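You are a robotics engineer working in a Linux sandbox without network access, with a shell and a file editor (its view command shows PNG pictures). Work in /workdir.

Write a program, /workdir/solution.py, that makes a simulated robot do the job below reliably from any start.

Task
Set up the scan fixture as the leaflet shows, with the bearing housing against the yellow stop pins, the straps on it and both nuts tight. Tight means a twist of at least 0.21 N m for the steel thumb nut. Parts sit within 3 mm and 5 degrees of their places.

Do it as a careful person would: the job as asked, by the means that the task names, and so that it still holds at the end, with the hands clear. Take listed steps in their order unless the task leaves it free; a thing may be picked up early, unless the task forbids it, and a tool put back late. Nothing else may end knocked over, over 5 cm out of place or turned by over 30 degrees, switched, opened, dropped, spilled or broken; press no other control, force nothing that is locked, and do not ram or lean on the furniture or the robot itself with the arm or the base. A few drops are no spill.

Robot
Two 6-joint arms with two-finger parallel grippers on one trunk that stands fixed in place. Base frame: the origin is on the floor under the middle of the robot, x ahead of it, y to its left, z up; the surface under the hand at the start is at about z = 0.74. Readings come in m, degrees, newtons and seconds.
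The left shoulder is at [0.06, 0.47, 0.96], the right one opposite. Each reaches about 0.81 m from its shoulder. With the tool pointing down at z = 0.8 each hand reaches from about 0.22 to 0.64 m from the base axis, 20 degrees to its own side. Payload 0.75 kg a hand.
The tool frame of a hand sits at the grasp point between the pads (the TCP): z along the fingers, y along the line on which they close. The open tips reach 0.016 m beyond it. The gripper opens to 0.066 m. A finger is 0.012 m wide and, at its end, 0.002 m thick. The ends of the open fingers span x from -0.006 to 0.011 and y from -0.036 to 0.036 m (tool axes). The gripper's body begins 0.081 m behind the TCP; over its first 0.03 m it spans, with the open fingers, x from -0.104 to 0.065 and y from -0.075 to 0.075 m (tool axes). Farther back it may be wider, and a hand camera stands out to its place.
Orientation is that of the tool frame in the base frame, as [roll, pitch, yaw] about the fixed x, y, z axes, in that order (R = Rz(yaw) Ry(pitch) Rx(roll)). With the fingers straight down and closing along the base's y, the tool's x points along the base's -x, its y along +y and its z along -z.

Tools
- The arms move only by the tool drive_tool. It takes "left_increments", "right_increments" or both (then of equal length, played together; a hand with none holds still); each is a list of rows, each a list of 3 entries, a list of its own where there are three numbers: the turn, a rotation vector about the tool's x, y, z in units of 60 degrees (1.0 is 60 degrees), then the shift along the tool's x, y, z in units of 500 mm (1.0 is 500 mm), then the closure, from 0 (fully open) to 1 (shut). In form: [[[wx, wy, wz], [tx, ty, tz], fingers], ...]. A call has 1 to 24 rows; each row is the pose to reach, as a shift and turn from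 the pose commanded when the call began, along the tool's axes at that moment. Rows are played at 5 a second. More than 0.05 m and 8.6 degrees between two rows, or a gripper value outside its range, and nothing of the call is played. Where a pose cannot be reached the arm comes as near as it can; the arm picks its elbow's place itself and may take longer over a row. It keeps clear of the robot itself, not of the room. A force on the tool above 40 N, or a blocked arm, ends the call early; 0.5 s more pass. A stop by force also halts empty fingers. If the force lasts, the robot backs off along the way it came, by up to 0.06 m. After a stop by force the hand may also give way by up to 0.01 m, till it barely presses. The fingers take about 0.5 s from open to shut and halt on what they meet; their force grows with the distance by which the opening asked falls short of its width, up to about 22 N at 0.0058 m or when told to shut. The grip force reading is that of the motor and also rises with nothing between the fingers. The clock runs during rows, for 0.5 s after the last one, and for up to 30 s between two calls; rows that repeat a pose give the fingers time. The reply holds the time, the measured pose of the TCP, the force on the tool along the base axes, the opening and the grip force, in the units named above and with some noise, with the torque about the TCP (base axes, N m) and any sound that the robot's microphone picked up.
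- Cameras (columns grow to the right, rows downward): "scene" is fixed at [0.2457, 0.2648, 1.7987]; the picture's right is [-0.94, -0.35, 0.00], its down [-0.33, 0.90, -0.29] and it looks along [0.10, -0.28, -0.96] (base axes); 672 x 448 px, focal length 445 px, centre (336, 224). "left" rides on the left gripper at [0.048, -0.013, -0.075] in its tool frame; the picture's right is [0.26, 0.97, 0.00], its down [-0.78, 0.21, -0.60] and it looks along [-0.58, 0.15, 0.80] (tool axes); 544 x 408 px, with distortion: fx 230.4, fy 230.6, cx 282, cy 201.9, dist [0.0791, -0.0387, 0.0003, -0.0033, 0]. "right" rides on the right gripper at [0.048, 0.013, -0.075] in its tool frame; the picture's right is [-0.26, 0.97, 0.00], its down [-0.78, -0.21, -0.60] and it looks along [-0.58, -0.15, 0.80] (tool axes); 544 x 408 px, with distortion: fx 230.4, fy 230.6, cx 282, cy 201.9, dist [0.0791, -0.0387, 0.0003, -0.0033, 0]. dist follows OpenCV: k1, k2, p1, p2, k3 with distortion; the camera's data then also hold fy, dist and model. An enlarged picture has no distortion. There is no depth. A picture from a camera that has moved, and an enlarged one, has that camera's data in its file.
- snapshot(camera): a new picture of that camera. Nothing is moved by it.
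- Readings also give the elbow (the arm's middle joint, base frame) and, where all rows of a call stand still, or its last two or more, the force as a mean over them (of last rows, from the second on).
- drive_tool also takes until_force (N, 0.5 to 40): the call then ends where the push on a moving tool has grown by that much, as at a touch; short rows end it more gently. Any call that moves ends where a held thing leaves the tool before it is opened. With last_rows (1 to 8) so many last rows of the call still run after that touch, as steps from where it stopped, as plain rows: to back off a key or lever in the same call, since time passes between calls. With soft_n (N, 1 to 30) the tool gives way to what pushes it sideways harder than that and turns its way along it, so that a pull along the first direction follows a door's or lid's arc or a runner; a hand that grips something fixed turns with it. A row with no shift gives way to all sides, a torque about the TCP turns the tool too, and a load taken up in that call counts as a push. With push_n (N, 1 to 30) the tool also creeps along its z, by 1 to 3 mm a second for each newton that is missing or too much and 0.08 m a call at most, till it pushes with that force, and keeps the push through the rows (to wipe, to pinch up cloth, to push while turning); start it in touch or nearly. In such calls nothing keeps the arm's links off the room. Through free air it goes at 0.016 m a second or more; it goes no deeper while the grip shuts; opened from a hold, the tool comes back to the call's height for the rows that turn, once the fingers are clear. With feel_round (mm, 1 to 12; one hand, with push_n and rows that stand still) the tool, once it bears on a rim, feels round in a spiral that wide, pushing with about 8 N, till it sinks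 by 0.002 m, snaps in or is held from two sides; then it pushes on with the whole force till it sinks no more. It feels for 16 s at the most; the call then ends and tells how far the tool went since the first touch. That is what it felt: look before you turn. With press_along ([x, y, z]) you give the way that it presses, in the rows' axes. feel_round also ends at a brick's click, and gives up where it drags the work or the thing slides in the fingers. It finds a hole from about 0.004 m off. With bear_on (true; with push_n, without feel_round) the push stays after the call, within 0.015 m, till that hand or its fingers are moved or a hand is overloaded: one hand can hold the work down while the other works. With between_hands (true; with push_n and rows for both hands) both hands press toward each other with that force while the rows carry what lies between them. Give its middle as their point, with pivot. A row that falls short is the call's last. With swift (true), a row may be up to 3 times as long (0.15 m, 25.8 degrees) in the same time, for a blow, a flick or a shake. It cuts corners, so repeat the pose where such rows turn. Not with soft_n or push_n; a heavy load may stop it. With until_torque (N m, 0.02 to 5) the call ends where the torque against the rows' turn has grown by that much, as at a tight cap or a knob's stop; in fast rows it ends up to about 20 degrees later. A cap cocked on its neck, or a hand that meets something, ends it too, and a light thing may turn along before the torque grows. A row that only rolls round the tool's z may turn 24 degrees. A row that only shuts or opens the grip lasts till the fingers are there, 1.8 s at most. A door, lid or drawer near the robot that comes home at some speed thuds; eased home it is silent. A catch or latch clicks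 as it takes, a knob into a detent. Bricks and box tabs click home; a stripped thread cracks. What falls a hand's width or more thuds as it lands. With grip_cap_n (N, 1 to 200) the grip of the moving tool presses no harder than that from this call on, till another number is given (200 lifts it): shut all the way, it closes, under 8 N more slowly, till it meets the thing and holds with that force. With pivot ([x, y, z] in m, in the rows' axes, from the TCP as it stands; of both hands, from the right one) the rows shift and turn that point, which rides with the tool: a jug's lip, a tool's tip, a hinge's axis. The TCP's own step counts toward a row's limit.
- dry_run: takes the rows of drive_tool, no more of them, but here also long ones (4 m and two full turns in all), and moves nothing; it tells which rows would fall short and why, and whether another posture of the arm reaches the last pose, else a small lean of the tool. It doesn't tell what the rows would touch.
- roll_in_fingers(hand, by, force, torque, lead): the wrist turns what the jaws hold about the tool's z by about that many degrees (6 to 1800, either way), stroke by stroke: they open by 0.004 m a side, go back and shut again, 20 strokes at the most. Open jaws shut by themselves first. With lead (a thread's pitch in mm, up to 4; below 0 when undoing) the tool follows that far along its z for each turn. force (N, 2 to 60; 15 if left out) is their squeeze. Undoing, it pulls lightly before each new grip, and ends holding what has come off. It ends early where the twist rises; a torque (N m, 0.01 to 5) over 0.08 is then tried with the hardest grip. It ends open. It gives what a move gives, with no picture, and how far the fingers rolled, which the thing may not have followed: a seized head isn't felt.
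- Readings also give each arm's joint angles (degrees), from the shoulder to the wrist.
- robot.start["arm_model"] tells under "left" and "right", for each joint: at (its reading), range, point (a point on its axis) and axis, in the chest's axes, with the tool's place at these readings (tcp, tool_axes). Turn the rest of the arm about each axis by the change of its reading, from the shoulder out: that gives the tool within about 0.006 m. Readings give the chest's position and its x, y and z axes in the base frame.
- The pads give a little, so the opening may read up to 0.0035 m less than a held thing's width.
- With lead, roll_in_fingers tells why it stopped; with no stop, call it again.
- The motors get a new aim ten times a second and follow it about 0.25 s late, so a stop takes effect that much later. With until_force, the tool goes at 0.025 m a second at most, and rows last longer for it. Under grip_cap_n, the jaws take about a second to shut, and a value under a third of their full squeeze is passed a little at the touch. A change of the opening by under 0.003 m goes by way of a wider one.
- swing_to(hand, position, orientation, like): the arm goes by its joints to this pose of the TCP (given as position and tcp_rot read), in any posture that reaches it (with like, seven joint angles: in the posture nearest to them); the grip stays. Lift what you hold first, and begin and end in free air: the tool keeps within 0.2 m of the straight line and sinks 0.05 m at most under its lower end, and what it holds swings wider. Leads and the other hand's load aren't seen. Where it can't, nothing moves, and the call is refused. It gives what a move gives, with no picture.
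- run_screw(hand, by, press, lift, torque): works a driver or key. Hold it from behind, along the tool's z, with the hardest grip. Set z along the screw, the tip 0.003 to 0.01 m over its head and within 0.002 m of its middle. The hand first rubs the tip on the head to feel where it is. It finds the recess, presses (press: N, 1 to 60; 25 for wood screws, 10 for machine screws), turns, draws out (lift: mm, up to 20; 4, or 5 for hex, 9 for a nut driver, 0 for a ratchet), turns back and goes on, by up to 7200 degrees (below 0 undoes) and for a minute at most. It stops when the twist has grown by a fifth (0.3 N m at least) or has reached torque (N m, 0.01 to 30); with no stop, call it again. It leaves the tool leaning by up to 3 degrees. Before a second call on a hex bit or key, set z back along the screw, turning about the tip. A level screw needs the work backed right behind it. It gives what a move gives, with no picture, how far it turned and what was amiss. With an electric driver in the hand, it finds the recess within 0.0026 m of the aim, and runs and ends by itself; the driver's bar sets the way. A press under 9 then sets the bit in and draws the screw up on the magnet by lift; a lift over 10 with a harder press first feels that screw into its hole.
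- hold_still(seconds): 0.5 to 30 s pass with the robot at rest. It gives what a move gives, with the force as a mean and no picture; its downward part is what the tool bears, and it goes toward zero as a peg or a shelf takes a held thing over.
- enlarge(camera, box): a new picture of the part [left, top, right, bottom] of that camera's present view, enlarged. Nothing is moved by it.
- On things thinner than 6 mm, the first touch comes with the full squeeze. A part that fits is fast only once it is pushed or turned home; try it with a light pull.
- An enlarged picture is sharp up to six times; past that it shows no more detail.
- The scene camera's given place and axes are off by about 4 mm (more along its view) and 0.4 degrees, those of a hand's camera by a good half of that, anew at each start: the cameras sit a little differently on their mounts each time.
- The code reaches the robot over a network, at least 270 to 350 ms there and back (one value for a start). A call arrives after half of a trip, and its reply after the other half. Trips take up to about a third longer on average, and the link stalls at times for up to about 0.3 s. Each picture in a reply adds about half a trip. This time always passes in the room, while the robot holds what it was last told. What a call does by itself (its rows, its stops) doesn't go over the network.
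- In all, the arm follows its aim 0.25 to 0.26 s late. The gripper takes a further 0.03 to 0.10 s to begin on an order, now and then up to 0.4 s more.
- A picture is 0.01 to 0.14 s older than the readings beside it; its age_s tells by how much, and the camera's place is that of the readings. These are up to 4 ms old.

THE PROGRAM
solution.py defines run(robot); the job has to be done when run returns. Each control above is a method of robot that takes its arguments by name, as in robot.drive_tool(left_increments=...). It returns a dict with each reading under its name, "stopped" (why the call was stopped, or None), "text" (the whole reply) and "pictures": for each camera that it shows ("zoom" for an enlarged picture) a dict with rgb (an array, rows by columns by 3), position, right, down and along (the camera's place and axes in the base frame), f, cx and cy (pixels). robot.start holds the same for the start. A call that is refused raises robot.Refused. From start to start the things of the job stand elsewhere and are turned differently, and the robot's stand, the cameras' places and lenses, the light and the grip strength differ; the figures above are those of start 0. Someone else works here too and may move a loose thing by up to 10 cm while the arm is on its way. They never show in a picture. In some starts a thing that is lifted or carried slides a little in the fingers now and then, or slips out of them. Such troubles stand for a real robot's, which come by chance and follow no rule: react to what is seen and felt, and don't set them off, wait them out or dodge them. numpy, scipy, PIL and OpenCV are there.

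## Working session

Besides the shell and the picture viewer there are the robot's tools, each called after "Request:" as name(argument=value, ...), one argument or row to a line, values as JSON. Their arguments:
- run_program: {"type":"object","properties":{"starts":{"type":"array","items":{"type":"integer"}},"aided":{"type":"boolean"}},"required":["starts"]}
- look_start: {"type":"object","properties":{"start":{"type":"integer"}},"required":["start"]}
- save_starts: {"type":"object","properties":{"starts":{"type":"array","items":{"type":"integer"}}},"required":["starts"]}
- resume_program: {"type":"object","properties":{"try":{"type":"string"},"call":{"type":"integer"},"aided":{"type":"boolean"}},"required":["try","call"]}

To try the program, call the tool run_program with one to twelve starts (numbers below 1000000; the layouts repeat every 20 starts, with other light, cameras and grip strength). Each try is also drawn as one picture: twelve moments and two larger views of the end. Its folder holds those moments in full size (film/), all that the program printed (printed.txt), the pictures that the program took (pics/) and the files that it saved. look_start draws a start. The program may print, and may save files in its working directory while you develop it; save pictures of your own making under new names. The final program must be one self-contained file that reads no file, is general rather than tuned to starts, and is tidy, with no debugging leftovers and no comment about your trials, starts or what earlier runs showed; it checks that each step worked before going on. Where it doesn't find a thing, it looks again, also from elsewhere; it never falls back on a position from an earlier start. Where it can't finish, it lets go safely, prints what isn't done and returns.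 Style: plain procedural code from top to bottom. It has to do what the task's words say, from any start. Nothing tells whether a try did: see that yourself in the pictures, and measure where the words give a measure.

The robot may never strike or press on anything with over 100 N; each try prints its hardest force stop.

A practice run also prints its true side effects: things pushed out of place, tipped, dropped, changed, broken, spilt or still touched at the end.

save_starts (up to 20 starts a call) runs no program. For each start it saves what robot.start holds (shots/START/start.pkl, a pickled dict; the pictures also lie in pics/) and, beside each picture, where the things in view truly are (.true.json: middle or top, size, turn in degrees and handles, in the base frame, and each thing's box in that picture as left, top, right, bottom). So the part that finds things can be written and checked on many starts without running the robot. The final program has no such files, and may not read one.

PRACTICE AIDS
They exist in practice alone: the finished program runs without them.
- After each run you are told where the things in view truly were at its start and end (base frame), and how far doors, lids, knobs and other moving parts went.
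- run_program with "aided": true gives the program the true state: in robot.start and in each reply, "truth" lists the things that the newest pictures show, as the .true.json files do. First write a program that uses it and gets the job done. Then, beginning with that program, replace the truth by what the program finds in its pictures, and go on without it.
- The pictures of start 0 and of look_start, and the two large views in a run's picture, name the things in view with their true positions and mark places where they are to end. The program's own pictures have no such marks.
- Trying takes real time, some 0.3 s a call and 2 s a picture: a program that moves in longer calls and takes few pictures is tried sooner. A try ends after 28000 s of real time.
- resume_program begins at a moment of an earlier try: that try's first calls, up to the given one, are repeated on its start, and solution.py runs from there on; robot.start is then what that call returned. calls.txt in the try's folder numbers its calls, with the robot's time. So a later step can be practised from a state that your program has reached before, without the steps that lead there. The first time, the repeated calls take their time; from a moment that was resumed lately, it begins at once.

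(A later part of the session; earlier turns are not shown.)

```bash
cd /workdir; cat dev/act.py
```

```text
# ---------------------------------------------------------------- going about and looking

CALIBRATION_VIEWS = ((0.44, 0.12, 0.92, 0, 0), (0.50, 0.12, 0.89, -25, 3), (0.54, 0.03, 0.89, 0, 32),
                     (0.60, 0.12, 0.89, -10, 28), (0.42, 0.03, 0.88, 40, 10), (0.45, 0.28, 0.90, -30, 10))
SURVEY_SPOTS = {'left': ((0.40, 0.21), (0.50, 0.27), (0.62, 0.28), (0.40, 0.34), (0.46, 0.12), (0.55, 0.42), (0.32, 0.1)),
                'right': ((0.38, -0.26), (0.50, -0.26), (0.62, -0.24), (0.57, -0.40), (0.66, -0.14), (0.70, -0.34),
                          (0.43, -0.42), (0.44, -0.14), (0.30, -0.33), (0.34, -0.05))}
SUPPLIES = {'left': ('standoff', 'button', 'housing'), 'right': ('post', 'pin', 'sleeve', 'strap', 'nut')}


def nearest_hand(place):
    return 'left' if place[1] >= 0 else 'right'


def held_pose(hand):
    place, axes = tool_pose(hand)
    return place + axes @ S[hand]['grip'][0], axes @ S[hand]['grip'][1]


def note_grip(hand, pose):
    place, axes = tool_pose(hand)
    S[hand]['grip'] = (pose[0] - place) @ axes, axes.T @ pose[1]
    S[hand]['held']['pose'] = pose


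def above_all(hand, pose):
    """The pose, raised until the hand and what it holds clear everything on the table."""
    points = gripper_points(FULL_OPENING)
    if S[hand]['held']:
        points = np.vstack([points, body_of(dict(S[hand]['held'], pose=S[hand]['grip']))])
    return raised(pose, max(CLEAR_HEIGHT - pose[0][2] - (points @ pose[1].T)[:, 2].min(), 0))


def fly(hand, pose, opening=None):
    """Takes the hand up, across and down to a pose."""
    arm = S[hand]
    for _ in range(3):
        if not arm['synced']:
            move(hand, above_all(hand, tool_pose(hand)))
            synchronise(hand)
        if opening is not None and abs(arm['opening'] - opening) > 0.002 and tool_pose(hand)[0][2] < CLEAR_HEIGHT:
            move(hand, above_all(hand, tool_pose(hand)))
        legs = (above_all(hand, tool_pose(hand)), 0.02), (above_all(hand, pose), 0.04), (pose, 0.015)
        if not follow(hand, way(hand, *legs), None if opening is None else 1 - opening / FULL_OPENING, learn=0.3):
            return
    raise Trouble('the %s arm is blocked' % hand)


def go_home(hand):
    if not S[hand]['home']:
        fly(hand, (np.array([0.3, 0.42 * SIDE[hand], 1.0]), tool_axes(0, 0)))
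        S[hand]['home'] = True


def travel(hand, pose, opening=None):
    """Takes the hand to a pose over the table, with the other hand out of the way."""
    go_home(OTHER[hand])
    S[hand]['home'] = False
    fly(hand, pose, opening)


def calibrate_fingers(hand):
    fits = []
    for x, y, turn in ((0.3, 0.42, 0), (0.3, 0.42, -0.7), (0.3, 0.3, 0.5), (0.36, 0.42, 1.2)):
        fly(hand, (np.array([x, y * SIDE[hand], 1.0]), tool_axes(turn * SIDE[hand], 0)), FULL_OPENING)
        fits.append(find_fingers(photograph(hand, [130, 80, 430, 305])))
        trace('fingers', hand, round(fits[-1][0], 2), (S[hand]['mount'][0] - fits[-1][1][0]) * 1000)
        if fits[-1][0] > 0.52:
            break
    S[hand]['seen_mount'] = max(fits, key=lambda fit: fit[0])[1]
    S[hand]['home'] = len(fits) < 3


def calibrate(hand):
    side = SIDE[hand]
    for x, y, z, turn, lean in CALIBRATION_VIEWS * 2:
        place = np.array([x, y * side, z])
        travel(hand, (place, tool_axes(bearing(hand, place) + np.radians(turn) * side, np.radians(lean))))
        learn_from_plate(photograph(hand), rough=True)
        if len(S[hand]['views']) == len(CALIBRATION_VIEWS):
            return
    if len(S[hand]['views']) < 3:
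        raise Trouble('the %s camera does not find the hole plate' % hand)


def face(hand, spot, turn, least_lean, distance):
    """Turns the hand's camera to a spot, from this far off and with the hand turned so far from its bearing."""
    offset, axes = S[hand]['mount']
    ray = axes @ unit(np.array([0, -0.4, 1]))
    for share, lean in itertools.product((1, 0.6, 0.3), np.radians(np.arange(least_lean, 45, 2))):
        tool = tool_axes(bearing(hand, spot) + turn * share, lean)
        pose = above_all(hand, (spot - tool @ (offset + ray * distance), tool))
        if stretch(hand, pose) < 0.595:
            break
    travel(hand, pose, FULL_OPENING)


def views_of(hand, points, margin):
    """Enlarged pictures of these points from three sides."""
    pictures = []
    for turn, lean in ((-1.0, 12), (1.0, 12), (0, -12)):
        face(hand, points.mean(0), turn * SIDE[hand], lean, 0.19)
        pictures.append(close_up(hand, points, margin))
    return pictures


def look_over(hand, spot, kinds, turn=0.0):
    """Looks down on a spot of the table and takes stock of these kinds of part round it."""
    spot = np.r_[spot[:2], RACK]
    face(hand, spot, turn, -12, 0.26)
    for box in ([0, 0, 300, 225], [244, 0, 544, 225], [130, 110, 430, 335]):
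        picture = photograph(hand, box)
        for kind in kinds:
            if kind != 'housing':
                take_stock(picture, kind, spot)
    if 'housing' in kinds:
        take_stock(photograph(hand), 'housing', spot)


def survey(hand, kinds, turns=(0, 0.5, -0.5)):
    """Looks over one side of the table until all parts of these kinds are found."""
    for turn, spot in itertools.product(turns, SURVEY_SPOTS[hand]):
        if any(missing(kind) for kind in kinds):
            look_over(hand, spot, kinds, turn)


def find_again(kind):
    """Looks for the parts of this kind that are not where they were."""
    place = S['lost_at']
    look_over(nearest_hand(place), place, [kind])
    survey(nearest_hand(place), [kind], (0,))


def lose(part):
    S['lost_at'] = part['pose'][0]
    forget(part)


# ---------------------------------------------------------------- taking parts

def settle(hand, pose, across, height, tries):
    """Corrects the tool's place until it is within these distances, across and in height. Returns what is left."""
    miss = tool_pose(hand)[0] - pose[0]
    for _ in range(tries):
        trace('   miss', miss * 1000)
        if np.hypot(*miss[:2]) < across and abs(miss[2]) < height:
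            break
        move(hand, pose, 0.004, learn=0.3)
        miss = tool_pose(hand)[0] - pose[0]
    return miss


def shut_on(hand, kind):
    """Shuts the jaws. Returns whether they stand as they do with such a part between them."""
    send(hand, [S[hand]['aim']], 1.0)
    trace('   shut', round(S[hand]['opening'] * 1000, 1))
    return -0.005 < S[hand]['opening'] - 2 * SHAPES[kind]['radius'] < 0.004


def release(hand, kind):
    """Lets go without a jerk and lifts the hand straight off."""
    pose = tool_pose(hand)
    S[hand].update(held=None, load=0.0)
    if kind == 'housing':
        set_opening(hand, opening_for(kind))
    else:
        follow(hand, [S[hand]['q']], 1 - opening_for(kind) / FULL_OPENING, rest=3)
    move(hand, raised(pose, 0.04), 0.008)


def hover(hand, part, axes):
    pose = grip_pose(part['kind'], part['pose'], axes)
    travel(hand, raised(pose, max(body_of(part)[:, 2].max() + 0.028 - pose[0][2], 0.035)), opening_for(part['kind']))


def grasp(hand, part, axes):
    """Goes down on the part and grips it. Returns whether it is between the fingers."""
    kind, pose = part['kind'], grip_pose(part['kind'], part['pose'], axes)
    follow(hand, way(hand, (raised(pose, 0.02), 0.01), (pose, 0.005)), learn=0.3)
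    if settle(hand, pose, 0.0018, 0.0011, 4)[2] > 0.004 or not shut_on(hand, kind):
        trace('   no grip', (tool_pose(hand)[0] - pose[0]) * 1000)
        release(hand, kind)
        return False
    S[hand].update(held=part, load=0.4 * (kind == 'housing'))
    place, axes = tool_pose(hand)
    note_grip(hand, (part['pose'][0] - axes[:, 1] * ((part['pose'][0] - place) @ axes[:, 1]), part['pose'][1]))
    return True


def take(hand, part, axes):
    """Looks at the part from close by, grips it and lifts it free. Returns whether that has worked."""
    kind, (place, turned) = part['kind'], part['pose']
    hover(hand, part, axes)
    found = confirm(close_up(hand, body_of(part), 0.012), part, 0.008)
    if not found and np.linalg.norm(place - S['doubted']) > 0.004:
        trace('not there', kind)
        S['doubted'] = place
        lose(part)
        return False
    part.update(found or {})
    trace('take', hand, kind, 'lean %.0f' % np.degrees(np.arccos(-axes[2, 2])), 'at', place * 1000, 'moved', (part['pose'][0] - place) * 1000, round(part['match'], 2))
    if not grasp(hand, part, part['pose'][1] @ turned.T @ axes):
        return False
    move(hand, raised(tool_pose(hand), rise_for(kind, part['pose']) + 0.012), 0.005)
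    return True


def look_at_held(hand, floor=0.0):
    """Measures how the part sits in the fingers."""
    part = S[hand]['held']
    part['pose'] = held_pose(hand)
    picture = close_up(hand, body_of(part), 0.012)
    place, axes = tool_pose(hand)
    pivot, level = place + axes[:, 2] * GRIPS[part['kind']][2], about_z(heading_of(axes))
    boxy = SHAPES[part['kind']]['box'] is not None
    found = dict(part, match=0.4)
    for slide, tilt, swivel in ((0.002, 0.04, 0.06), (0.004, 0.1, 0.3), (0.012, 0.12, 0.15), (0.008, 0.5, 0.3)):
        spread = [slide, 0.0015, slide, 0.01, tilt, swivel if boxy else 0.003]
        fitted = locate([picture], part, spread, floor, level, pivot)
        trace('   in hand', (fitted['pose'][0] - part['pose'][0]) @ level * 1000, np.degrees(rotvec(fitted['pose'][1] @ part['pose'][1].T) @ level), round(fitted['match'], 2))
        if fitted['match'] > found['match'] + 0.08:
            found = fitted
        if found['match'] > 0.7:
            break
    note_grip(hand, found['pose'])


# ---------------------------------------------------------------- setting parts

def tool_for(hand, pose, like):
    """The tool pose that gives the held part this pose; for a round part, the one with axes most like the given."""
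    offset, axes = S[hand]['grip']
    tool = pose[1] @ axes.T
    if SHAPES[S[hand]['held']['kind']]['box'] is None:
        tool = Rotation.align_vectors(pose[1][:, 2], like @ axes[:, 2])[0].as_matrix() @ like
    return pose[0] - tool @ offset, tool


def offsets(kind, pose, seat):
    """How far a pose is from a seat: across, in height, and in angle."""
    angle = np.arccos(np.clip(pose[1][:, 2] @ seat[1][:, 2], -1, 1))
    if SHAPES[kind]['box'] is not None:
        angle = max(angle, abs(wrap(yaw_of(pose) - yaw_of(seat), np.pi / 2 if kind == 'housing' else 2 * np.pi)))
    return np.array([np.linalg.norm((pose[0] - seat[0])[:2]), pose[0][2] - seat[0][2], angle])


def sits(part, seat):
    return part['match'] > 0.5 and (offsets(part['kind'], part['pose'], seat) < [0.003, 0.0025, np.radians(3.2)]).all()


def thread(hand, seat, like, shift):
    """Feeds the held part into its hole or over its stud. Returns whether it has gone in."""
    entry = raised(seat, rise_for(S[hand]['held']['kind'], seat))
    pose = tool_for(hand, (entry[0] + shift, entry[1]), like)
    move(hand, raised(pose, 0.004), 0.003, learn=0.3)
    settle(hand, raised(pose, 0.004), 0.0009, 0.003, 2)
    move(hand, raised(pose, -0.003), 0.0012, force=-2 * UP)
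    trace('   fed', (held_pose(hand)[0] - entry[0]) * 1000, S['reply'][hand + '_ft_force'])
    return held_pose(hand)[0][2] - entry[0][2] < -0.0025


def press_home(hand, seat, like, forces):
    """Pushes the held part down on its seat, harder if it does not get there."""
    for force in forces:
        move(hand, raised(tool_for(hand, seat, like), -0.0005), 0.004, force=-force * UP)
        trace('   pressed', (held_pose(hand)[0] - seat[0]) * 1000, S['reply'][hand + '_ft_force'])
        if held_pose(hand)[0][2] - seat[0][2] < 0.0015:
            return


def insert(hand, seat, like):
    """Puts the held part into its hole or over its stud, and sees that it is there before it is let go."""
    kind = S[hand]['held']['kind']
    rise = rise_for(kind, seat)
    shifts = [np.zeros(3)] * 3 + list(circle(6)[[0, 3, 1, 4, 2, 5]] * 0.0012) + list(circle(4) * 0.0022)
    for attempt, shift in enumerate(shifts):
        if thread(hand, seat, like, shift):
            if kind != 'nut':
                press_home(hand, seat, like, (5, 10))
            look_at_held(hand, seat[0][2])
            trace('   held off', offsets(kind, held_pose(hand), seat) * [1000, 1000, 57.3])
            if (offsets(kind, held_pose(hand), seat) < [0.004, max(rise - 0.003, 0.004), 0.2]).all():
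                return level_out(hand, seat, like)
        elif attempt % 3 != 1:
            continue
        move(hand, tool_for(hand, raised(seat, rise + 0.006), like), 0.003)
        look_at_held(hand)
    raise Trouble('the %s does not go in' % kind)


def level_out(hand, seat, like):
    """Corrects what is left of the turn and the height of a part that is on its seat and still held."""
    kind = S[hand]['held']['kind']
    for _ in range(3):
        _, height, angle = offsets(kind, held_pose(hand), seat)
        if kind == 'nut' or (height < 0.002 and (kind != 'strap' or angle < np.radians(2))):
            return
        move(hand, tool_for(hand, raised(seat, 0.003), like), 0.003)
        press_home(hand, seat, like, (5, 10))
        look_at_held(hand, seat[0][2])


def inspect(hand, part, pose):
    """Measures a part that was let go in this pose, from more sides if it doesn't seem to be there."""
    kind = part['kind']
    part['pose'] = pose
    rise = rise_for(kind, pose)
    swivel = 1e-6 if SHAPES[kind]['box'] is None and stands(pose) else 0.15
    spread = [0.0015, 0.0015, 0.004, 0.04, 0.04, swivel] if rise else [0.006, 0.006, 0.0005, 1e-6, 1e-6, swivel]
    found = locate([close_up(hand, body_of(part), 0.008)], part, spread, floor_under(kind, pose))
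    trace('   sits', (found['pose'][0] - pose[0]) * 1000, np.degrees(rotvec(found['pose'][1] @ pose[1].T)), round(found['match'], 2))
    if not (sits(found, pose) if rise else found['match'] > 0.6):
        pictures = views_of(hand, body_of(part), 0.015)
        spread = [0.002, 0.002, 0.004, 0.08, 0.08, 2 * swivel] if rise else [0.008, 0.008, 0.003, 0.2, 0.2, 2 * swivel]
        found = max((locate(pictures, dict(part, pose=raised(pose, height)), spread, floor_under(kind, pose), instead=part)
                     for height in np.arange(0, rise + 0.001, 0.006)), key=lambda fit: fit['match'])
        trace('   SITS AGAIN', (found['pose'][0] - pose[0]) * 1000, np.degrees(rotvec(found['pose'][1] @ pose[1].T)), round(found['match'], 2))
    part.update(found, pose=pose if rise and sits(found, pose) else found['pose'])
    if found['match'] < 0.5:
        lose(part)


def set_down(hand, end, like):
    """Carries the held part to its end, puts it there and looks at the result."""
    part = S[hand]['held']
    kind, rise = part['kind'], rise_for(part['kind'], end)
    if kind == 'housing':
        return set_housing(hand, end)
    travel(hand, tool_for(hand, raised(end, rise + 0.018), like))
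    learn_from_plate(photograph(hand))
    look_at_held(hand)
    if rise:
        insert(hand, end, like)
    else:
        press_home(hand, end, like, (1.5, 3))
    if kind == 'nut' and on_stud(end[0]):
        return screw_on(hand, end)
    release(hand, kind)
    inspect(hand, part, end)


# ---------------------------------------------------------------- the housing

def pin_gaps(pose):
    """How far the housing's flange in this pose is from each stop pin; below zero it leans on the pin."""
    pins = (np.array([hole(*cell) for cell in PIN_CELLS]) - pose[0]) @ pose[1]
    return np.abs(pins[:, :2]).max(1) - SHAPES['housing']['box'][1, 0] - SHAPES['pin']['radius']


def against_pins(pose, slack):
    return (np.abs(pin_gaps(pose) + 0.0006) < slack).all()


def lower_housing(hand, seat):
    """Sets the held housing down against the pins, anew until the readings show it there; dragging would tip the rests."""
    aim, level = np.zeros(3), held_pose(hand)[0][2]
    for attempt in range(16):
        pose = tool_for(hand, upright(np.r_[seat[0][:2] + aim[:2], level], yaw_of(seat) + aim[2]), None)
        legs = (raised(tool_pose(hand), 0.005), 0.002), (raised(pose, 0.005), 0.002), (raised(pose, -0.001), 0.0015)
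        follow(hand, way(hand, *legs), force=-4 * UP)
        held = held_pose(hand)
        trace('   hop', (held[0] - seat[0]) * 1000, round(np.degrees(yaw_of(held) - yaw_of(seat)), 2), pin_gaps(held) * 1000, S['reply'][hand + '_ft_force'])
        if held[0][2] > level + 0.004:
            aim[:2] -= 0.002
        elif against_pins(held, 0.0005 + 0.00005 * attempt):
            break
        else:
            aim -= 0.5 * np.r_[(held[0] - seat[0])[:2], wrap(yaw_of(held) - yaw_of(seat))]
        aim = np.clip(aim, [-0.006, -0.006, -0.04], [0.003, 0.003, 0.04])
    return held


def measure_housing(hand, part):
    """Fits the housing to pictures from above, each placed by the plate's marks round it."""
    pictures = []
    for turn in (-0.5, 0.5):
        face(hand, part['pose'][0] + [0.02, 0.02, 0], turn, -12, 0.22)
        pictures.append(photograph(hand))
        learn_from_plate(pictures[-1])
    part.update(locate(pictures, part, [0.004, 0.004, 0.0003, 1e-6, 1e-6, 0.05], part['pose'][0][2]))
    trace('   housing', part['pose'][0] * 1000, round(np.degrees(yaw_of(part['pose'])), 2), pin_gaps(part['pose']) * 1000, round(part['match'], 2), truth_of(hand, 'housing'))


def set_housing(hand, seat):
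    """Puts the held housing on the buttons and against the pins, and sets it again until the pictures show it there."""
    part = S[hand]['held']
    short = seat[0] - [0.006, 0.006, 0], seat[1]
    travel(hand, tool_for(hand, raised(short, 0.04), None))
    look_at_held(hand)
    move(hand, tool_for(hand, raised(short, 0.025), None), 0.005, learn=0.3)
    move(hand, tool_for(hand, short, None), 0.003, force=-2 * UP)
    trace('   down', (held_pose(hand)[0] - short[0]) * 1000)
    axes, error = tool_pose(hand)[1], np.zeros(3)
    for attempt in range(6):
        believed = lower_housing(hand, seat)
        release(hand, 'housing')
        part['pose'] = upright(np.r_[believed[0][:2], seat[0][2]], yaw_of(believed))
        measure_housing(hand, part)
        if part['match'] < 0.5:
            return lose(part)
        if against_pins(part['pose'], 0.0008 + 0.0001 * attempt):
            return part.update(state='set')
        error += 0.6 * (part['pose'][0] - believed[0]) * [1, 1, 0] * (attempt > 0)
        hover(hand, part, axes)
        if not grasp(hand, part, axes):
            return
        note_grip(hand, (held_pose(hand)[0] + error, held_pose(hand)[1]))
    raise Trouble('the housing does not come to lie against the pins')


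# ---------------------------------------------------------------- the nuts

NUT_GRIP = 0.022
NUT_OPENING = 0.042
STROKE = 2.6
EDGE_GRIP = 0.0045
TIGHT = 0.40


def roll_to(hand, angle, rest=0, **options):
    """Turns the wrist alone until its joint's aim is this angle."""
    return send(hand, [np.r_[S[hand]['aim'][:5], angle]] * (1 + rest), **options)


def twist(hand):
    """The torque with which the hand turns clockwise."""
    return S['reply'][hand + '_wrist_torque'][2]


def grip_nut(hand, seat, angle, aside=0.0):
    """Grips the nut with the wrist's joint at this angle, and its axis on the stud or so far aside along the pads."""
    axes = tool_axes(bearing(hand, seat[0]) + SIDE[hand] * angle, 0)
    pose = seat[0] + UP * NUT_GRIP + axes[:, 0] * aside, axes
    if not S[hand]['synced'] or np.linalg.norm((tool_pose(hand)[0] - seat[0])[:2]) > 0.004 and abs(S[hand]['q'][5] - angle) > 0.7:
        move(hand, raised(tool_pose(hand), 0.035), 0.01)
        synchronise(hand)
        follow(hand, way(hand, (raised(pose, 0.035), 0.01), (pose, 0.006)))
    else:
        roll_to(hand, angle)
    settle(hand, pose, 0.0012, 0.002, 4)
    return shut_on(hand, 'nut')


def run_down(hand, seat):
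    """Turns the nut stroke by stroke until it resists. Returns whether it was between the fingers."""
    clockwise = -SIDE[hand]
    for _ in range(14):
        if not grip_nut(hand, seat, -clockwise * STROKE):
            return False
        resists = roll_to(hand, clockwise * STROKE, until_torque=0.12) or twist(hand) > 0.22
        trace('   stroke', round(np.degrees(S[hand]['q'][5])), twist(hand), S[hand]['opening'], (tool_pose(hand)[0] - seat[0]) * 1000)
        set_opening(hand, NUT_OPENING)
        if resists:
            break
    return True


def pinch_up(hand, seat):
    """Twists the nut with the pads' edges in its knurl, which holds more than their faces. Returns the most torque."""
    twists = [0.0]
    if grip_nut(hand, seat, 0, EDGE_GRIP):
        while len(twists) < 8 and twists[-1] < TIGHT + 0.05 and S[hand]['opening'] > 0.0245:
            roll_to(hand, S[hand]['aim'][5] - SIDE[hand] * np.radians(4), 1)
            twists.append(twist(hand))
    trace('   bite', np.array(twists), (seat[0] - tool_pose(hand)[0]) @ tool_pose(hand)[1] * 1000, S['reply'][hand + '_ft_force'], truth_of(hand, 'nut', seat[0]))
    set_opening(hand, NUT_OPENING)
    return max(twists)


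def screw_on(hand, seat):
    """Screws the nut that was just put on its stud down, until it has twice borne the torque of a tight nut."""
    nut = S[hand]['held']
    S[hand]['held'], nut['pose'] = None, seat
    follow(hand, [S[hand]['q']], 1 - NUT_OPENING / FULL_OPENING, rest=3)
    move(hand, (seat[0] + UP * NUT_GRIP, tool_axes(heading_of(tool_pose(hand)[1]), 0)), 0.004)
    torques = [0.0]
    while len(torques) < 12 and sum(torque >= TIGHT for torque in torques) < 2:
        if max(torques[-2:]) < 0.2 and not run_down(hand, seat):
            break
        torques.append(pinch_up(hand, seat))
    release(hand, 'nut')
    inspect(hand, nut, seat)
    if max(torques) == 0:
        return lose(nut)
    if max(torques) < TIGHT - 0.07 or nut['pose'][0][2] > seat[0][2] + 0.004:
        raise Trouble('the nut does not screw down tight')
    nut['state'] = 'set'


# ---------------------------------------------------------------- the job

def fit(kind, seat):
    """Brings a part of this kind to its seat."""
    for _ in range(14):
        if missing(kind):
            find_again(kind)
        if not loose(kind):
            break
        if kind == 'housing':
            yaw = yaw_of(loose(kind)[0]['pose'])
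            seat = upright(seat[0], yaw - wrap(yaw, np.pi / 2))
        route = plan_route(loose(kind), seat)
        if not route:
            raise Trouble('no hand can grip the %s where it lies' % kind)
        part, hand, take_axes, put_axes, end = route
        try:
            if take(hand, part, take_axes):
                set_down(hand, end, put_axes)
        except Dropped as drop:
            trace('DROPPED', drop, held_pose(hand)[0] * 1000)
            part['pose'] = held_pose(hand)
            release(hand, kind)
            lose(part)
            checkpoint((kind, 'dropped'))
            record_drop(hand, part)
        if part['state'] == 'set' or (kind != 'housing' and part['pose'] is seat and sits(part, seat)):
            part['state'] = 'set'
            return
    raise Trouble('the %s could not be set' % kind)


def prepare():
    """Calibrates both arms and notes where the parts are."""
    note_fixed_things()
    for hand in SIDE:
        calibrate_fingers(hand)
    for hand in SIDE:
        calibrate(hand)
        survey(hand, SUPPLIES[hand])
        note_rack(SUPPLIES[hand][:2])
```

```bash
cd /workdir; cat dev/plan.py dev/find.py
```

```text
# ---------------------------------------------------------------- the leaflet's steps

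STOCK = {'post': 4, 'pin': 3, 'standoff': 3, 'sleeve': 2, 'strap': 2, 'housing': 1, 'nut': 2, 'button': 3}
STUDS = [PLATE + [-0.04, 0.1, 0], PLATE + [-0.04, -0.1, 0]]
PIN_CELLS = ((2, 1), (1, 2), (2, -1))


def hole(row, column):
    return HOLES[GRID.index((row, column))]


def seats():
    """The leaflet's steps in their order, as a kind of part and the pose in which it is to sit."""
    red = [hole(1, 0), hole(-1, -1), hole(-1, 1)]
    steps = [('standoff', upright(place)) for place in red]
    steps += [('button', upright(place + UP * SHAPES['standoff']['top'])) for place in red]
    steps += [('pin', upright(hole(*cell))) for cell in PIN_CELLS]
    steps += [('sleeve', upright(stud)) for stud in STUDS]
    steps += [('housing', upright(PLATE + [0.001, 0.001, SHAPES['standoff']['top'] + SHAPES['button']['top']]))]
    steps += [('strap', upright(stud + UP * SHAPES['sleeve']['top'], -np.sign(stud[1]) * np.pi / 2)) for stud in STUDS]
    steps += [('nut', upright(stud + UP * (SHAPES['sleeve']['top'] + SHAPES['strap']['top']))) for stud in STUDS]
    return steps + [('post', upright(hole(*cell))) for cell in ((2, 3), (-2, 3), (2, -3), (-2, -3))]


def note_fixed_things():
    S['things'] += [dict(kind='stud', pose=upright(stud), state='fixed') for stud in STUDS]
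    S['blocks'].append((PLATE - UP * 0.01, np.eye(3), np.array([0.105, 0.145, 0.01])))


def note_rack(kinds):
    places = np.array([part['pose'][0] for kind in kinds for part in loose(kind)])
    middle, size, angle = cv2.minAreaRect(places[:, :2].astype(np.float32))
    S['blocks'].append((np.r_[middle, RACK - 0.015], about_z(np.radians(angle)), np.r_[np.add(size, 0.054) / 2, 0.015]))
    S['rack_holes'] += list(places)


# ---------------------------------------------------------------- planning grips

# Where a part is gripped: the height on the part, and the place on the pads (tool x and z) that its axis crosses.
GRIPS = {'post': (0.030, 0.002, 0.008), 'pin': (0.032, 0.002, 0.005), 'standoff': (0.015, 0.002, 0.007),
         'sleeve': (0.030, 0.002, 0.005), 'strap': (0.005, 0.003, 0.012), 'housing': (0.031, 0.002, 0.007),
         'nut': (0.012, 0.0, 0.009), 'button': (0.005, 0.003, 0.012)}
BODY_POINTS = np.vstack([block(low, high, 12) for low, high in BODY]) / 1000
FAN = np.radians(sorted(range(-170, 181, 10), key=abs))
TABLE_SPOTS = ((0.38, 0), (0.34, -0.03), (0.39, -0.06), (0.33, -0.1), (0.31, 0.03), (0.38, 0.07))
WANTED_ROOM = 0.012
REGRIP_COST = 2.0
CLEAR_HEIGHT = 0.85


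def box_gap(points, low, high):
    beyond = np.maximum(low - points, points - high)
    return np.linalg.norm(np.maximum(beyond, 0), axis=-1) + np.minimum(beyond.max(-1), 0)


def block_gaps(points):
    """Distances of points from the plate and the racks."""
    return np.array([box_gap((points - place) @ axes, -half, half) for place, axes, half in S['blocks']])


def thing_gaps(points, thing):
    form, (place, axes) = SHAPES[thing['kind']], thing['pose']
    local = (points - place) @ axes
    flat = np.stack([np.hypot(local[:, 0], local[:, 1]), local[:, 2]], 1)
    gaps = box_gap(flat, np.array([-1, 0]), np.array([form['radius'], form['top']]))
    return gaps if form['box'] is None else np.minimum(gaps, box_gap(local, *form['box']))


def opening_for(kind):
    return min(2 * SHAPES[kind]['radius'] + (0.03 if kind == 'housing' else 0.016), FULL_OPENING)


@functools.cache
def gripper_points(opening):
    finger = np.vstack(finger_points(opening))
    return np.vstack([finger, finger * [1, -1, 1], BODY_POINTS])


def grip_pose(kind, pose, axes):
    """The tool pose with these axes that grips a part, with the fingertips clear of what it rests on."""
    height, x, z = GRIPS[kind] if stands(pose) else (max(GRIPS[kind][0], 0.007 * (kind == 'button')), 0.003, 0.012)
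    place = pose[0] + pose[1][:, 2] * height - axes @ [x, 0, z]
    tips = place[2] + max(axes[2, 0], 0) * -0.002 + min(axes[2, 0], 0) * 0.009 + axes[2, 2] * 0.016
    return raised((place, axes), max(floor_under(kind, pose) + 0.001 + abs(axes[2, 1]) * opening_for(kind) / 2 - tips, 0))


def on_stud(place):
    return any(np.linalg.norm((place - stud)[:2]) < 0.006 for stud in STUDS)


def rise_for(kind, pose):
    """How far a part must be lifted to come off its stud or out of its hole."""
    if not stands(pose):
        return 0.0
    return PLATE[2] + SHAPES['stud']['top'] - pose[0][2] if on_stud(pose[0]) else -SHAPES[kind]['foot']


def grip_cost(hand, part, pose, axes, bound):
    """What speaks against gripping the part in this pose with these axes; infinite if it can't be done within the bound."""
    kind, place = part['kind'], pose[0]
    lean, off = np.arccos(np.clip(-axes[2, 2], -1, 1)), wrap(heading_of(axes) - bearing(hand, place))
    cost = 1.5 * lean ** 2 + 0.1 * off ** 2 + min(lean * off, 1.3, key=abs) ** 2
    if cost > bound or lean > 1.35 or abs(axes[2, 1]) > 0.5 or abs(off) > 2.65:
        return np.inf
    tool = grip_pose(kind, pose, axes)
    reach = max(stretch(hand, raised(tool, height)) for height in (0, rise_for(kind, pose) + 0.01))
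    cost += 60 * max(reach - 0.585, 0)
    q = nominal_joints(hand, *tool)
    if cost > bound or not 0.22 < reach < STRETCH or not 0.4 < q[4] < 2.0 or abs(q[5]) > 2.8:
        return np.inf
    points = tool[0] + gripper_points(opening_for(kind)) @ axes.T
    cost += 100 * (points[:, 0] - 0.725 - 0.2 * (points[:, 2] - TABLE))[np.abs(points[:, 1]) < 0.35].max(initial=0)
    on_table = floor_under(kind, pose) < PLATE[2] - 0.003
    room = points[-len(BODY_POINTS):, 2].min() - (TABLE + 0.004 if on_table else RACK)
    points = points[points[:, 2] < CLEAR_HEIGHT]
    for thing in S['things']:
        if thing is not part and 0.008 < np.linalg.norm((thing['pose'][0] - place)[:2]) < 0.22:
            beside = thing['kind'] == 'housing' and place[2] > thing['pose'][0][2] + 0.003
            room = thing_gaps(points + UP * WANTED_ROOM * beside, thing).min(initial=room)
    if on_table:
        room = block_gaps(points).min(initial=room)
    return cost + 3 * max(1 - room / WANTED_ROOM, 0) ** 2 if room > 0.001 else np.inf


def cheapest_grip(hand, part, pose, grip, bound=np.inf):
    """The cost and the tool axes for a grip given in the part's frame; a round part may be turned about its own axis."""
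    choices, best = [pose[1]], (np.inf, None)
    if SHAPES[part['kind']]['box'] is None:
        axis = pose[1][:, 2]
        lying = abs(axis[2]) < 0.9
        across = unit(np.cross(UP, axis) if lying else np.cross(axis, about_z(bearing(hand, pose[0]))[:, 0]))
        frame = np.stack([np.cross(across, axis), across, axis], 1)
        choices = [frame @ about_z(angle) for angle in ((0, np.pi) if lying else FAN)]
    for axes in choices:
        cost = grip_cost(hand, part, pose, axes @ grip, min(bound, best[0]))
        if cost < best[0]:
            best = cost, axes @ grip
    return best


def grips_for(hand, kind, start, final):
    """Tool axes in the part's own frame, each with what speaks against it."""
    leans = np.arange(0, 46, 3) if stands(start) else np.arange(-180, 180, 4)
    turns = [(0, 0)]
    if kind == 'nut' and final:
        leans = np.array([0, 1.5, 3])
    if kind == 'housing':
        turns = [(0, bearing(hand, start[0]) - yaw_of(start) + angle) for angle in FAN[:19]]
    if kind == 'strap':
        askew = np.radians([0] + [10, -10, 20, -20] * stands(start) + [30, -30, 40, -40] * (stands(start) and not final))
        turns = [(4 * angle ** 2, flip + angle) for angle in askew for flip in (0, np.pi)]
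    return [(cost, tool_axes(turn, lean)) for lean in np.radians(leans) for cost, turn in turns]


def best_leg(starts, goals, bound=np.inf):
    """The best single carry of a part from one of its starts to one of the goals, each given with its further cost.

    Returns the whole cost, the part, the hand, the tool axes for taking and for putting, and the goal."""
    best = (np.inf,)
    for (part, start), (onward, end), hand in itertools.product(starts, sorted(goals, key=lambda goal: goal[0]), SIDE):
        if max(np.linalg.norm(pose[0] - shoulder(hand)) for pose in (start, end)) > STRETCH + HAND:
            continue
        for cost, grip in grips_for(hand, part['kind'], start, onward == 0) if onward < min(best[0], bound) else []:
            put = cheapest_grip(hand, part, end, grip, min(best[0], bound) - onward - cost)
            if np.isfinite(put[0]):
                cost += onward + put[0]
                taken = cheapest_grip(hand, part, start, grip, min(best[0], bound) - cost)
                if cost + taken[0] < best[0]:
                    best = cost + taken[0], part, hand, taken[1], put[1], end
    return best


def resting_places(part, tilt=0.0):
    """Free poses in which a part can rest between two grips, upright or tilted so far about its own y."""
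    kind, form = part['kind'], SHAPES[part['kind']]
    places = [np.array([x, y, TABLE]) for x, y in TABLE_SPOTS]
    if form['foot'] < 0 and not tilt:
        places = list(HOLES[(HOLES[:, 0] < 0.5) & ((HOLE_MARKS == 'plain') | (kind == 'post'))]) + S['rack_holes']
    for place, yaw in itertools.product(places, np.radians(np.arange(0, 360, 45) if kind == 'strap' or tilt else [0])):
        pose = place, about_z(yaw) @ about_y(tilt)
        pose = raised(pose, place[2] - floor_under(kind, pose))
        body = body_of(dict(part, pose=pose))
        gaps = [thing_gaps(body, thing).min() for thing in S['things'] if thing is not part]
        gaps += [block_gaps(body).min()] if place[2] == TABLE else []
        if min(gaps) > 0.008 and (tilt or np.linalg.norm(pose[0] - part['pose'][0]) > 0.01):
            yield pose


def plan_route(parts, seat):
    """The next carry on the best way of one of these parts to the seat.

    A part may rest on the way to change hands or grips; one that has fallen over may also be laid down anew.
    A strap on its back is stood on its tip, leaning so that it falls the right way up."""
    part = parts[0]
    starts, goals = [(part, part['pose']) for part in parts], [(0, seat)]
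    best = best_leg(starts, goals)
    for tilt in np.radians([0, 65, 180] if part['kind'] == 'strap' else [0, 90]):
        if best[0] < REGRIP_COST or (tilt and np.isfinite(best[0])) or part['kind'] == 'housing':
            break
        topples = part['kind'] == 'strap' and 0 < tilt < np.pi / 2
        goals += [(REGRIP_COST + (0 if topples else best_leg([(part, rest)], goals, best[0] - REGRIP_COST)[0]), rest)
                  for rest in resting_places(part, tilt)]
        best = best_leg(starts, goals)
    return best[1:]


# ---------------------------------------------------------------- finding parts

EDGE_CONTRAST = 0.35


def seen_edges(picture, part, floor, others):
    """The part's edge points that the picture can show, their normals in it, and their number with nothing in the way."""
    place, axes = part['pose']
    eye = picture['pose'][0]
    points, ways = outline(SHAPES[part['kind']], (eye - place) @ axes)
    points, ways = place + points @ axes.T, ways @ axes.T
    facing = (points[:, 2] > floor - 0.0003) & ~blocked(points, eye, [part])
    if picture['camera'] in SIDE and S[picture['camera']]['held']:
        facing &= ~behind_fingers(picture, points, 2 * SHAPES[part['kind']]['radius'])
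    keep = facing & ~blocked(points, eye, others)
    along = project(picture, points[keep] + ways[keep] * 1e-4) - project(picture, points[keep])
    return points[keep], unit(along)[:, ::-1] * [1, -1], facing.sum()


def edge_steps(picture, pixels, normals, width):
    """How much the colour changes across each of these places."""
    change = sample(picture['edges'], pixels + normals * width) - sample(picture['edges'], pixels - normals * width)
    return np.linalg.norm(change, axis=-1)


def nearest_edges(picture, pixels, normals, reach):
    """How far along its normal each place is from an edge of the picture, whether it has one and whether it is seen."""
    steps = np.linspace(-reach, reach, 17)
    slope = edge_steps(picture, pixels[:, None] + normals[:, None] * steps[:, None], normals[:, None], 1.0)
    seen, slope = np.isfinite(slope).all(1), np.nan_to_num(slope)
    peaks = (slope[:, 1:-1] >= np.maximum(slope[:, :-2], slope[:, 2:])) * slope[:, 1:-1]
    best = (peaks * np.exp(-(steps[1:-1] / reach) ** 2)).argmax(1)
    before, at, after = (slope[np.arange(len(best)), best + k] for k in range(3))
    offset = steps[best + 1] + reach / 8 * np.clip(0.5 * (before - after) / (before - 2 * at + after - 1e-9), -1, 1)
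    return offset, seen & (peaks.max(1) > EDGE_CONTRAST), seen


def locate(pictures, part, spread, floor, frame=np.eye(3), pivot=None, instead=None):
    """Fits the part to the pictures, within a spread of shifts and turns along the frame's axes.

    Returns the part with its new pose and the share of its edges that were found ('match')."""
    spread, (place, axes) = np.array(spread, float), part['pose']
    pivot = place if pivot is None else pivot
    others = [thing for thing in S['things'] if thing is not part and thing is not instead]
    draws = np.random.default_rng(0)

    def moved(changes, points):
        turns = Rotation.from_rotvec(changes[:, 3:] @ frame.T).as_matrix()
        return pivot + (changes[:, :3] @ frame.T)[:, None] + (points - pivot) @ turns.transpose(0, 2, 1)

    def changed(change):
        return dict(part, pose=(moved(change[None], place[None])[0, 0], rot(frame @ change[3:]) @ axes))

    def views(change, changes):
        """For each picture: its pixels per metre, the edges' pixels under the changes, their normals and number."""
        found = changed(change)
        for picture in pictures:
            points, normals, count = seen_edges(picture, found, floor, others)
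            if len(points) >= 20:
                points = place + (points - found['pose'][0]) @ rot(frame @ change[3:])
                scale = picture['f'] / np.linalg.norm(place - picture['pose'][0])
                yield picture, scale, project(picture, moved(changes, points)), normals, count

    change = np.zeros(6)
    for share, width in ((1, 0.0013), (0.35, 0.0008), (0.12, 0.0005)):
        changes = change + draws.uniform(-1, 1, (800, 6)) * spread * share
        steps = [edge_steps(picture, pixels, normals, max(width * scale, 1.0))
                 for picture, scale, pixels, normals, _ in views(change, changes)]
        if not steps:
            return dict(part, match=0.0)
        steps = np.hstack(steps)
        merit = np.nan_to_num(steps / (steps + 1.5), nan=0.2).mean(1) - 0.01 * ((changes / spread) ** 2).sum(1)
        change = changes[merit.argmax()]
    for reach in (0.001, 0.0007, 0.0005, 0.0005):
        rows, expected = [], 0
        for picture, scale, pixels, normals, count in views(change, np.vstack([change, change + np.diag(spread) * 1e-3])):
            offset, good, seen = nearest_edges(picture, pixels[0], normals, max(reach * scale, 2.0))
            slopes = ((pixels[1:] - pixels[0]) * normals).sum(2).T * 1e3
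            rows.append(np.c_[offset, slopes][good] / max(0.0002 * scale, 0.5))
            expected += max(seen.sum(), 0.6 * count)
        if not rows:
            return dict(part, match=0.0)
        offset, slopes, step = np.vstack(rows)[:, 0], np.vstack(rows)[:, 1:], np.zeros(6)
        for _ in range(4):
            weight = 1 / (1 + (offset - slopes @ step) ** 2) / 9
            step = np.linalg.solve(slopes.T @ (slopes * weight[:, None]) + 4 * np.eye(6),
                                   slopes.T @ (offset * weight) - 4 * change / spread)
        change = change + step * spread
    return dict(changed(change), match=(np.abs(offset - slopes @ step) < 1.5).sum() / expected)


def colours(picture, part, inner, outer):
    """The colours of a ring on the part's top face."""
    place, axes = part['pose']
    ring = circle(16) * np.linspace(inner, outer, 3)[:, None, None] + UP * SHAPES[part['kind']]['top']
    values = sample(picture['image'], project(picture, place + ring.reshape(-1, 3) @ axes.T))
    return np.median(np.nan_to_num(values), 0) + 3


def green_bar(picture, pose):
    """How much of a strap's bar in this pose the picture shows as green."""
    face = block((0.015, -0.007, 0.0085), (0.047, 0.007, 0.0085), 0.004)
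    red, green, _ = sample(picture['image'], project(picture, pose[0] + face @ pose[1].T), 0).T
    return np.mean(green > 1.2 * red + 3)


def looks_right(picture, part):
    kind = part['kind']
    inner, outer = {'post': (0.0052, 0.008), 'pin': (0, 0.006), 'button': (0, 0.004), 'standoff': (0.006, 0.008),
                    'housing': (0.018, 0.02)}.get(kind, (0.0065, 0.01))
    red, green, blue = face = colours(picture, part, inner, outer)
    middle = colours(picture, part, 0, 0.0025)
    if kind == 'standoff':
        return red > 1.4 * green and middle.max() < 0.8 * red
    if kind == 'pin':
        return blue < 0.6 * green and green > 0.65 * red
    if kind == 'strap':
        return green > 1.2 * red and green_bar(picture, part['pose']) > 0.6
    grey = face.min() > 0.65 * face.max()
    if kind == 'post':
        return middle.mean() > 1.3 * face.mean()
    if kind == 'sleeve':
        return grey and face.mean() < 0.55 * picture['bright'] and middle.mean() < face.mean()
    return grey and face.mean() > 0.3 * picture['bright']


def round_tops(picture, kind, floor, middle):
    """Places near the middle where the picture shows circles like those on top of such a part."""
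    form = SHAPES[kind]
    radii = [form['radius'], *form['marks'][:, 0], *form['bore'][:1, 0]] + [0.005] * (kind == 'button')
    step = 0.0008
    grid = level_grid(np.r_[middle[:2], floor + form['top']], (0.22, 0.22), step)
    top = sample(picture['edges'], project(picture, grid))
    along, across = (np.nan_to_num(cv2.Sobel(top, -1, dx, 1 - dx, scale=0.25)) for dx in (0, 1))
    power = (along ** 2 + across ** 2).sum(2)
    twice = ((along ** 2 - across ** 2).sum(2) / (power + 0.7), (2 * along * across).sum(2) / (power + 0.7))
    half = int(form['radius'] / step) + 3
    x, y = np.mgrid[-half:half + 1, -half:half + 1]
    band = sum(np.exp(-(np.hypot(x, y) - radius / step) ** 2) / radius for radius in radii)
    score = sum(cv2.filter2D(field, -1, band / band.sum() * wave(2 * np.arctan2(y, x)))
                for field, wave in zip(twice, (np.cos, np.sin)))
    peaks = np.argwhere((score > 0.22) & (score >= cv2.dilate(score, np.ones((13, 13)))))
    return [np.r_[grid[i, j, :2], floor] for i, j in sorted(peaks, key=lambda p: -score[tuple(p)])[:25]]


def best_yaw(picture, kind, place):
    def merit(angle):
        points, normals, _ = seen_edges(picture, dict(kind=kind, pose=(place, about_z(angle))), place[2], [])
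        steps = edge_steps(picture, project(picture, points), normals, 2.5)
        colour = green_bar(picture, upright(place, angle)) if kind == 'strap' else 0
        return np.nan_to_num(steps / (steps + 1.5), nan=0.2).mean() + colour

    return max(np.radians(np.arange(0, 90, 2) if kind == 'housing' else np.arange(0, 360, 5)), key=merit)


def confirm(picture, part, reach, instead=None):
    """The part, fitted within reach of its supposed place at the same height, if the picture shows it there."""
    kind, pose = part['kind'], part['pose']
    turn = 1e-6 if SHAPES[kind]['box'] is None and stands(pose) else 0.12
    found = locate([picture], part, [reach, reach, 0.0005, 1e-6, 1e-6, turn], floor_under(kind, pose), instead=instead)
    return found if found['match'] > 0.5 and (not stands(pose) or looks_right(picture, found)) else None


def loose(kind):
    return [thing for thing in S['things'] if thing['kind'] == kind and thing['state'] == 'loose']


def forget(part):
    S['things'] = [thing for thing in S['things'] if thing is not part]


def missing(kind):
    return STOCK[kind] - sum(thing['kind'] == kind for thing in S['things'])


def take_stock(picture, kind, middle):
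    """Notes the parts of this kind that stand in a rack or on the table in the picture."""
    floor = RACK if SHAPES[kind]['foot'] < 0 else TABLE
    for place in round_tops(picture, kind, floor, middle):
        part = dict(kind=kind, pose=(place, np.eye(3)), state='loose', seen=S['reply']['t'])
        known = [thing for thing in S['things'] if np.linalg.norm((thing['pose'][0] - place)[:2]) < 0.015]
        same = next((thing for thing in known if thing['kind'] == kind and thing['state'] == 'loose'), None)
        if (known and not same) or place[0] > 0.8 or block_gaps(place[None] + UP * 0.002).min() < 0.001:
            continue
        if kind != 'strap' and not looks_right(picture, part):
            continue
        if kind == 'strap' and np.subtract(*colours(picture, part, 0.0065, 0.01)[:2]) > 0:
            continue
        if SHAPES[kind]['box'] is not None:
            part['pose'] = (place, about_z(best_yaw(picture, kind, place)))
        found = confirm(picture, part, 0.002, same)
        if found and same:
            same.update(found)
        elif found and (missing(kind) > 0 or found['match'] > 0.6):
            trace('found', kind, found['pose'][0] * 1000, round(found['match'], 2))
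            S['things'].append(found)
            if missing(kind) < 0:
                forget(min(loose(kind), key=lambda thing: (thing['seen'], thing['match'])))
```

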